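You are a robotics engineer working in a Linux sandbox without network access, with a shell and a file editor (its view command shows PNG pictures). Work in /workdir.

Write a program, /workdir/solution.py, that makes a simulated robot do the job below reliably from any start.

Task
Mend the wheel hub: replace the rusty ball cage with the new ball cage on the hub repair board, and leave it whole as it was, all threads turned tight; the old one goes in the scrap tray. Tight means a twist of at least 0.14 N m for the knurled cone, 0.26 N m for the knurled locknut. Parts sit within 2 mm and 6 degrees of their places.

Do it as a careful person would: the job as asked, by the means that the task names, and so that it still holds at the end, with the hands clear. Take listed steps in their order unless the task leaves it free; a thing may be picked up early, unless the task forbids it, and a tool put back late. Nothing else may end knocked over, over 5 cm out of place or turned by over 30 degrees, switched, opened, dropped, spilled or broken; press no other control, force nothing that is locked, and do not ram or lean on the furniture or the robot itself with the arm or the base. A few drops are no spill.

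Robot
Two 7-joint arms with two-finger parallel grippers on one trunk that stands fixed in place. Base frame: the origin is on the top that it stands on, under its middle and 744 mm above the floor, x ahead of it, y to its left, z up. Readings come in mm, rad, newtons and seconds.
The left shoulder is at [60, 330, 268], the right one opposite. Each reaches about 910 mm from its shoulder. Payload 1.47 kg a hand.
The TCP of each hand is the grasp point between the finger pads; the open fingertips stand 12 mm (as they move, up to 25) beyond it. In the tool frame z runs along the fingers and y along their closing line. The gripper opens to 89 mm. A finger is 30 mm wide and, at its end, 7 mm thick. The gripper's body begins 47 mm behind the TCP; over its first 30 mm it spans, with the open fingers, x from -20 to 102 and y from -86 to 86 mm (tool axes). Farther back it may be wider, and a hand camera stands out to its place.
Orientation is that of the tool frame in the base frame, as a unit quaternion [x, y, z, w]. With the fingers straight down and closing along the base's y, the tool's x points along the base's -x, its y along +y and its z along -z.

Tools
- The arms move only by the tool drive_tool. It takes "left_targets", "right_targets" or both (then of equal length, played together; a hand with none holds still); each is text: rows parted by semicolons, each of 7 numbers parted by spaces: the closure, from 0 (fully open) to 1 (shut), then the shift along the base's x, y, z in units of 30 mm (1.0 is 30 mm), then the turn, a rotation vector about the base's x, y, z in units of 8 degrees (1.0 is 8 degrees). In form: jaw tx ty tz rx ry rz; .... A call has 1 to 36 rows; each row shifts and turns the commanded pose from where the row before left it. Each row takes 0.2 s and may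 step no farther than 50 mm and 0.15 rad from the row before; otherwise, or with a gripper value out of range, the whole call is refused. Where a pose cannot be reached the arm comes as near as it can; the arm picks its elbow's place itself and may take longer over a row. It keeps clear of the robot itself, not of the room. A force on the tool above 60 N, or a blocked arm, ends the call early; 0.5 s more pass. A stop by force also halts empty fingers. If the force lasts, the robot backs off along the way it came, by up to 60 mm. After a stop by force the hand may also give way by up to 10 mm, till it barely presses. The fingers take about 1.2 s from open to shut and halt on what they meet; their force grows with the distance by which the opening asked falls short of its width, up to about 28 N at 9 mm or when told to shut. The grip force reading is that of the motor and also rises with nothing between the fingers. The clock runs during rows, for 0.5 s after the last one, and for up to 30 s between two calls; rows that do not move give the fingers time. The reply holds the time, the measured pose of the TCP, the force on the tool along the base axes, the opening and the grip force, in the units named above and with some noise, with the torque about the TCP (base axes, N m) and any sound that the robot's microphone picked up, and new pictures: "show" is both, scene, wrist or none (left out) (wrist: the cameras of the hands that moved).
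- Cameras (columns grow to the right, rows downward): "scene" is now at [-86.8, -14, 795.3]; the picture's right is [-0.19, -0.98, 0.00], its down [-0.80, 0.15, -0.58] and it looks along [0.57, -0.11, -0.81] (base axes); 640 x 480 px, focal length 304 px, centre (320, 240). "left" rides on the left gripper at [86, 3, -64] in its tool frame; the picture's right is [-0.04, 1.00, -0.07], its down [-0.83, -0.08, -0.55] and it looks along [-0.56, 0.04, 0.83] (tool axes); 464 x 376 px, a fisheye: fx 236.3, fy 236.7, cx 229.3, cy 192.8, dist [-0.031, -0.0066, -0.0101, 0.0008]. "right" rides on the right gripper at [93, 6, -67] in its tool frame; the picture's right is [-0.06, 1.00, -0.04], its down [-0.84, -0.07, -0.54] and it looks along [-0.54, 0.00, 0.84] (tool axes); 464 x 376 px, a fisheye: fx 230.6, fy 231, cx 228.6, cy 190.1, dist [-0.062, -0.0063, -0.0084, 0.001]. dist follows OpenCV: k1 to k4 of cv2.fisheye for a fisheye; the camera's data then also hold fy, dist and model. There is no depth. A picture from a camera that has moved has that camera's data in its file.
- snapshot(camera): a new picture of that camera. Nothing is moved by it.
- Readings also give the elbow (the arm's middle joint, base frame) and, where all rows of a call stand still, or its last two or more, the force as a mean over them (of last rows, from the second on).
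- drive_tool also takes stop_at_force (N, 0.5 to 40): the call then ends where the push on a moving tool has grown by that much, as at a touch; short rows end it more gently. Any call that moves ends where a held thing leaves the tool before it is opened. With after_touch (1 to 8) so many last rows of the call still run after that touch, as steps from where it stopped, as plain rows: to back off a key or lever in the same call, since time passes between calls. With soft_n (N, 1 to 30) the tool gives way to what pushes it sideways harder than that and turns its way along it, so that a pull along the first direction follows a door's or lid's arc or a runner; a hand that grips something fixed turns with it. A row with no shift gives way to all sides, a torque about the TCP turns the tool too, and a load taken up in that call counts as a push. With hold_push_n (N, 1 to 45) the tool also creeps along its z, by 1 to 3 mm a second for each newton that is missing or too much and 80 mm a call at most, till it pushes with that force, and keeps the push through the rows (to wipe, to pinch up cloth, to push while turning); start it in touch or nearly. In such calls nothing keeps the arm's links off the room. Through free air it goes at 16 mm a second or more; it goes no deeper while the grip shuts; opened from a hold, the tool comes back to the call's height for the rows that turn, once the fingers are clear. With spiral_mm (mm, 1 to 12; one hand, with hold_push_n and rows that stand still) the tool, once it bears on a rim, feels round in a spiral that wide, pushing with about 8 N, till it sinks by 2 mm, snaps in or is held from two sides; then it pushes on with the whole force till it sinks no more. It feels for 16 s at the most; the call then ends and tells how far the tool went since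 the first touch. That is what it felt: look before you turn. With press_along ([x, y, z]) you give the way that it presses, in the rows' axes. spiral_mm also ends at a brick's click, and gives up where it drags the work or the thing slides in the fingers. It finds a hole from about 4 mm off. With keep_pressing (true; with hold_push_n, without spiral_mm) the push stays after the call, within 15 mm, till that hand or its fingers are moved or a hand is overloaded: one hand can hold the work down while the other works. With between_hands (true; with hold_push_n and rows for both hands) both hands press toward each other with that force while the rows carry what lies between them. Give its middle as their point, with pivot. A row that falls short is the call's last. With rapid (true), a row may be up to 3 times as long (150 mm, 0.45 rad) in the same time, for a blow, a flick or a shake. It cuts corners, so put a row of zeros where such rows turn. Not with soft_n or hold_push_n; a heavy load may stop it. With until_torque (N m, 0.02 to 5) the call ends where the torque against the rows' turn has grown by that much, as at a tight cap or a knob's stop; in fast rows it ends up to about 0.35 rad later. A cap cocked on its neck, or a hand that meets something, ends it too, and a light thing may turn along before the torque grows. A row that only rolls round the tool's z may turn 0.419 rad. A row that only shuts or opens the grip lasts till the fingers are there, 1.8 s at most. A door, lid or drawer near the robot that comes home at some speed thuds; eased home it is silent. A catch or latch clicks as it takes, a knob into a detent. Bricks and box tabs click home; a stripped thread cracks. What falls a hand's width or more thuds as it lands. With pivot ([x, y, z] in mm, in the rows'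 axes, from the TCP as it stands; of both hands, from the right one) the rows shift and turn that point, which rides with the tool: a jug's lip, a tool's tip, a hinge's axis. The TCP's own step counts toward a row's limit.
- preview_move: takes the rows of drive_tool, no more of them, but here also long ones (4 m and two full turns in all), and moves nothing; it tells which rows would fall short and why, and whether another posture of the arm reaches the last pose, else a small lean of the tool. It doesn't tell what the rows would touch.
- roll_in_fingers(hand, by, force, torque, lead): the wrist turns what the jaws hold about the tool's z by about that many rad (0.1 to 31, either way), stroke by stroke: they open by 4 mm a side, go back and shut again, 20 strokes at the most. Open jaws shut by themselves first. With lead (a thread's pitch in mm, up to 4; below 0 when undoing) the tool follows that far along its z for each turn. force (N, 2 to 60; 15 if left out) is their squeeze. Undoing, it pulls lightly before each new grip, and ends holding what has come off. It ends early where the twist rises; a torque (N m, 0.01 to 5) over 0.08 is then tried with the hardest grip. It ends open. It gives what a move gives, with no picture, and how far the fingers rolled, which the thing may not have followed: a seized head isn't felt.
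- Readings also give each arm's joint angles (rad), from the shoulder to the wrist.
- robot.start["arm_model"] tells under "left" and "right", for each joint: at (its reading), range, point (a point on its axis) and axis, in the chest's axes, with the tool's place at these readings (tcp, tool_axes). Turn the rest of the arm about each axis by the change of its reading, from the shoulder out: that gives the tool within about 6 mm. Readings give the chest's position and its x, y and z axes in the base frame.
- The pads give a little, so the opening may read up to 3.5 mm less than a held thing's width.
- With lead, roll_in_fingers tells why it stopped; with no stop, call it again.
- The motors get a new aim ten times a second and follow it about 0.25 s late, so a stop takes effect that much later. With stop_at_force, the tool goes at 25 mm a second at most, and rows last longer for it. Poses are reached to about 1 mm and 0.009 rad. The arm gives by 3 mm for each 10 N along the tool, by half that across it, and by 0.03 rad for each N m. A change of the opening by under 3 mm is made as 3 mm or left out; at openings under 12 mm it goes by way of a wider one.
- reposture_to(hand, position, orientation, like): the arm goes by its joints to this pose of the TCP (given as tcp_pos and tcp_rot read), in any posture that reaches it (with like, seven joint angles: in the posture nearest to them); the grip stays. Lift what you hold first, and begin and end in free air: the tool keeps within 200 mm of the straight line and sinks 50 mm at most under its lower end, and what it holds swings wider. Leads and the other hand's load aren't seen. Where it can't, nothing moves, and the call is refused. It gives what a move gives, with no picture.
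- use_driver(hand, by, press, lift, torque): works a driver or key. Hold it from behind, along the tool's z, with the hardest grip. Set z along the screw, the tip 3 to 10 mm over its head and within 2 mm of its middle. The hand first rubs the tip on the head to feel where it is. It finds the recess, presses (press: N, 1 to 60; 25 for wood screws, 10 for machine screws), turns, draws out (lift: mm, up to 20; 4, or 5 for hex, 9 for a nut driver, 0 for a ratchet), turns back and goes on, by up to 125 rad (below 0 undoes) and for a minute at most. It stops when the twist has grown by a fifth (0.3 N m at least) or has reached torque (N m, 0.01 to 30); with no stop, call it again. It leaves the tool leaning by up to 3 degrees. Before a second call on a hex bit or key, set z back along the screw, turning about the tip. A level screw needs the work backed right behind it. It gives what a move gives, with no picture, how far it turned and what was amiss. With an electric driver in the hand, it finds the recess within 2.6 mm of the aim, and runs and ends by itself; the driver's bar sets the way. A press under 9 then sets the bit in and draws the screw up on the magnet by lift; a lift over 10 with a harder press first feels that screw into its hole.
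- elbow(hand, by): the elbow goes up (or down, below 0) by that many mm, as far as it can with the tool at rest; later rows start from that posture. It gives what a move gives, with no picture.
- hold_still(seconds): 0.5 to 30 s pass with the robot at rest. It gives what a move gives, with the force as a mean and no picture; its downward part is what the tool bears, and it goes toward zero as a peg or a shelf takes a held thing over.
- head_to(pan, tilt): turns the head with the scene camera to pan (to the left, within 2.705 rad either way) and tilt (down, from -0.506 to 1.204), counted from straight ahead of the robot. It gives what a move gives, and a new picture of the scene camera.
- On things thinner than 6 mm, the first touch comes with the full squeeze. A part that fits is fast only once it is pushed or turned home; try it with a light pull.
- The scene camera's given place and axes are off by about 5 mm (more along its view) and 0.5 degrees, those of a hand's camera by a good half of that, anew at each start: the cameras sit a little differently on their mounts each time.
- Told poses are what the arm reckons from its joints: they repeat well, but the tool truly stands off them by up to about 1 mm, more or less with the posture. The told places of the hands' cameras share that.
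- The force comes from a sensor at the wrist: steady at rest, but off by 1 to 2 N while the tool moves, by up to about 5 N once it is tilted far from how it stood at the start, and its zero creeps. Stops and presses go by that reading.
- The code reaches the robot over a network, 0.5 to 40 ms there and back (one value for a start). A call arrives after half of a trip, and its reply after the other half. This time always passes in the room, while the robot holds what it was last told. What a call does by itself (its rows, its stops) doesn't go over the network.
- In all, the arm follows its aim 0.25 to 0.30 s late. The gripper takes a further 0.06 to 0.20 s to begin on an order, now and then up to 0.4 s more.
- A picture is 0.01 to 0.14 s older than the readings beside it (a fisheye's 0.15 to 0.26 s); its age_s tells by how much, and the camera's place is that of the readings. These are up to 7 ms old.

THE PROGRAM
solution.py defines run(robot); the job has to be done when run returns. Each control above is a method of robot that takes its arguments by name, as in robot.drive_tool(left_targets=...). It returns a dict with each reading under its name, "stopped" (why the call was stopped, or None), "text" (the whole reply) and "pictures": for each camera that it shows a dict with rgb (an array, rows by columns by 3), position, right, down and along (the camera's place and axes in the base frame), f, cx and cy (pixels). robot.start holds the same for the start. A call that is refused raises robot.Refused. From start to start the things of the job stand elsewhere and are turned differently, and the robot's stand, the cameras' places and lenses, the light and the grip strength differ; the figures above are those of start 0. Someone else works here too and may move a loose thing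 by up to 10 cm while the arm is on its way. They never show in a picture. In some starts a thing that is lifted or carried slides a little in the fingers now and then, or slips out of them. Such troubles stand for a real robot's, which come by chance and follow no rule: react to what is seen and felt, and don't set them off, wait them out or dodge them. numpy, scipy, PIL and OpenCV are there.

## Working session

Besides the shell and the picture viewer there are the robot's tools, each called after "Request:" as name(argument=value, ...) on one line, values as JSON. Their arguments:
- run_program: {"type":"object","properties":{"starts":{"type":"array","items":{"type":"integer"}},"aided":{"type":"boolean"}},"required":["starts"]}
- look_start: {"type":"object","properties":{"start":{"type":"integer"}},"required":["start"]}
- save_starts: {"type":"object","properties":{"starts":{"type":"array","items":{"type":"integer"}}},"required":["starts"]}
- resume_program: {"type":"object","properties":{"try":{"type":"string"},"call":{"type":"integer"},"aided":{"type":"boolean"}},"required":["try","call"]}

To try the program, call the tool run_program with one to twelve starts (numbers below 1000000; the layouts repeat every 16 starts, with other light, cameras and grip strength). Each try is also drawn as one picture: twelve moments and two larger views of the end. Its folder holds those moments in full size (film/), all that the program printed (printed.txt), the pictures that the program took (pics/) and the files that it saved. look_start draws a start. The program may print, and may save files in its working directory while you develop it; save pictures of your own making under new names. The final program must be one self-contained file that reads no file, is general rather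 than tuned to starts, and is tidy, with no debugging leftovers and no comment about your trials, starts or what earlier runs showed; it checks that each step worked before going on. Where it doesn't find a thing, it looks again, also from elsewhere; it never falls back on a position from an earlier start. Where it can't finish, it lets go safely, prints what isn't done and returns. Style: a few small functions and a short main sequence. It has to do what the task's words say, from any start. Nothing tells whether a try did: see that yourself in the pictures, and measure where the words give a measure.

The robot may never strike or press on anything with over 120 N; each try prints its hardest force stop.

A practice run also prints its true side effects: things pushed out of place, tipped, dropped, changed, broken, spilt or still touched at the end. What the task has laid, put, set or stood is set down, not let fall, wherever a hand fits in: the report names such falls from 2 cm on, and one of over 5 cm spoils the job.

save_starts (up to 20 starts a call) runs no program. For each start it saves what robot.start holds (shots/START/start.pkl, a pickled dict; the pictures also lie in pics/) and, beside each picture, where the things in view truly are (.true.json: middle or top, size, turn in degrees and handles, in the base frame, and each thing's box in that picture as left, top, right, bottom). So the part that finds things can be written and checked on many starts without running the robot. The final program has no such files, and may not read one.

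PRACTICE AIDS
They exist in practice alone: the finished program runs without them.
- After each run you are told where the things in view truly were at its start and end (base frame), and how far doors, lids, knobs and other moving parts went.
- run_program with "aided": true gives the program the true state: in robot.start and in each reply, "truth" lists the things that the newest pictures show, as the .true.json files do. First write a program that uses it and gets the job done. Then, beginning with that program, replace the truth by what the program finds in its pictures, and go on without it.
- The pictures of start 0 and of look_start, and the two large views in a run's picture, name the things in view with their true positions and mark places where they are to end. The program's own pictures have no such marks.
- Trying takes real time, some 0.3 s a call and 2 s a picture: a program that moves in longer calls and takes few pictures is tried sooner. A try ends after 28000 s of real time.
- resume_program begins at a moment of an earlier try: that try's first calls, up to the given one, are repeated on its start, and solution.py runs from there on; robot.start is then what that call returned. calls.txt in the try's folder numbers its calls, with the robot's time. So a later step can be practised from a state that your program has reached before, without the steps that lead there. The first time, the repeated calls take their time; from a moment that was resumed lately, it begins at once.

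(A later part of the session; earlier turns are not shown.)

View /tmp/v.png

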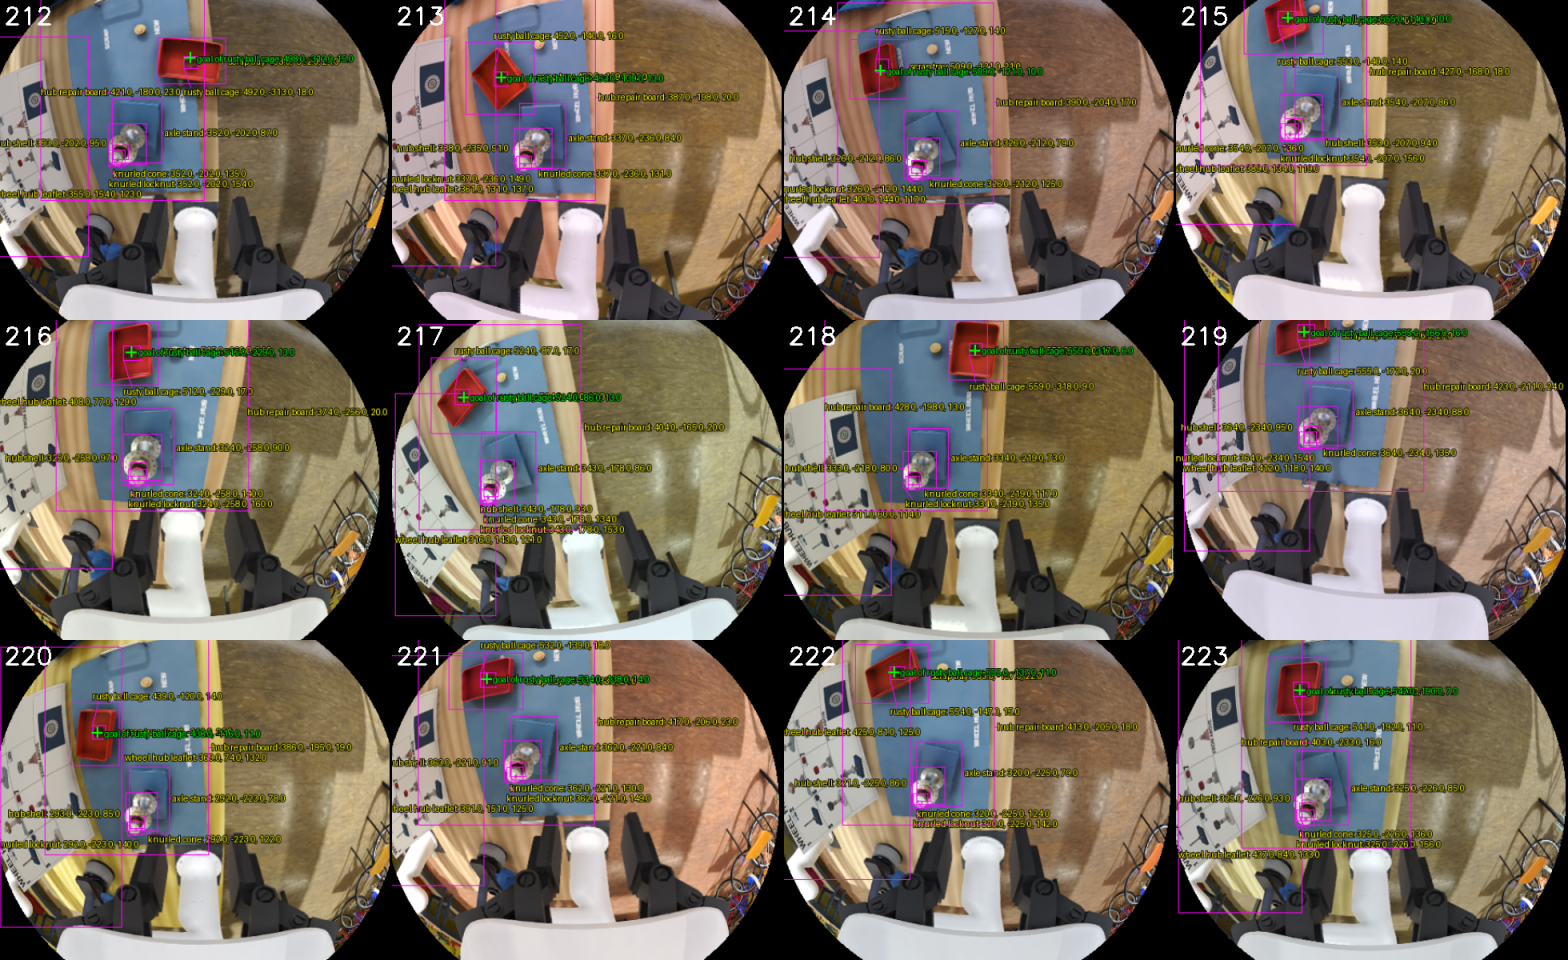

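```bash
cd /workdir && cmp solution.py runs/040_start223/solution.py && echo "identical to the file tried in run 040"; grep -cE "note\(|open\(|truth|pickle" solution.py; grep -E "^(import|from) " solution.py; tail -19 solution.py
```

```text
identical to the file tried in run 040
0
from contextlib import suppress
from dataclasses import dataclass
import cv2
import numpy as np
from scipy.spatial.transform import Rotation as Rot


def run(robot):
    job = Job(robot)
    try:
        job.attempt(job.survey)
        stack = [job.nut, job.spacer, job.cone]
        for part in stack:
            job.attempt(job.take_off, part)
        if job.attempt(job.find_rust):
            stack.append(job.shell)
            job.attempt(job.take_off, job.shell)
        job.attempt(job.scrap, job.old)
        for part in [job.new, *reversed(stack)]:
            job.attempt(job.put_on, part)
        job.let_go()
        print('The hub is together again.', *(f'Not confirmed: {doubt}.' for doubt in job.doubts))
    except (Trouble, robot.Refused) as trouble:
        print(f'Not done: {trouble}, and the steps after that.')
```

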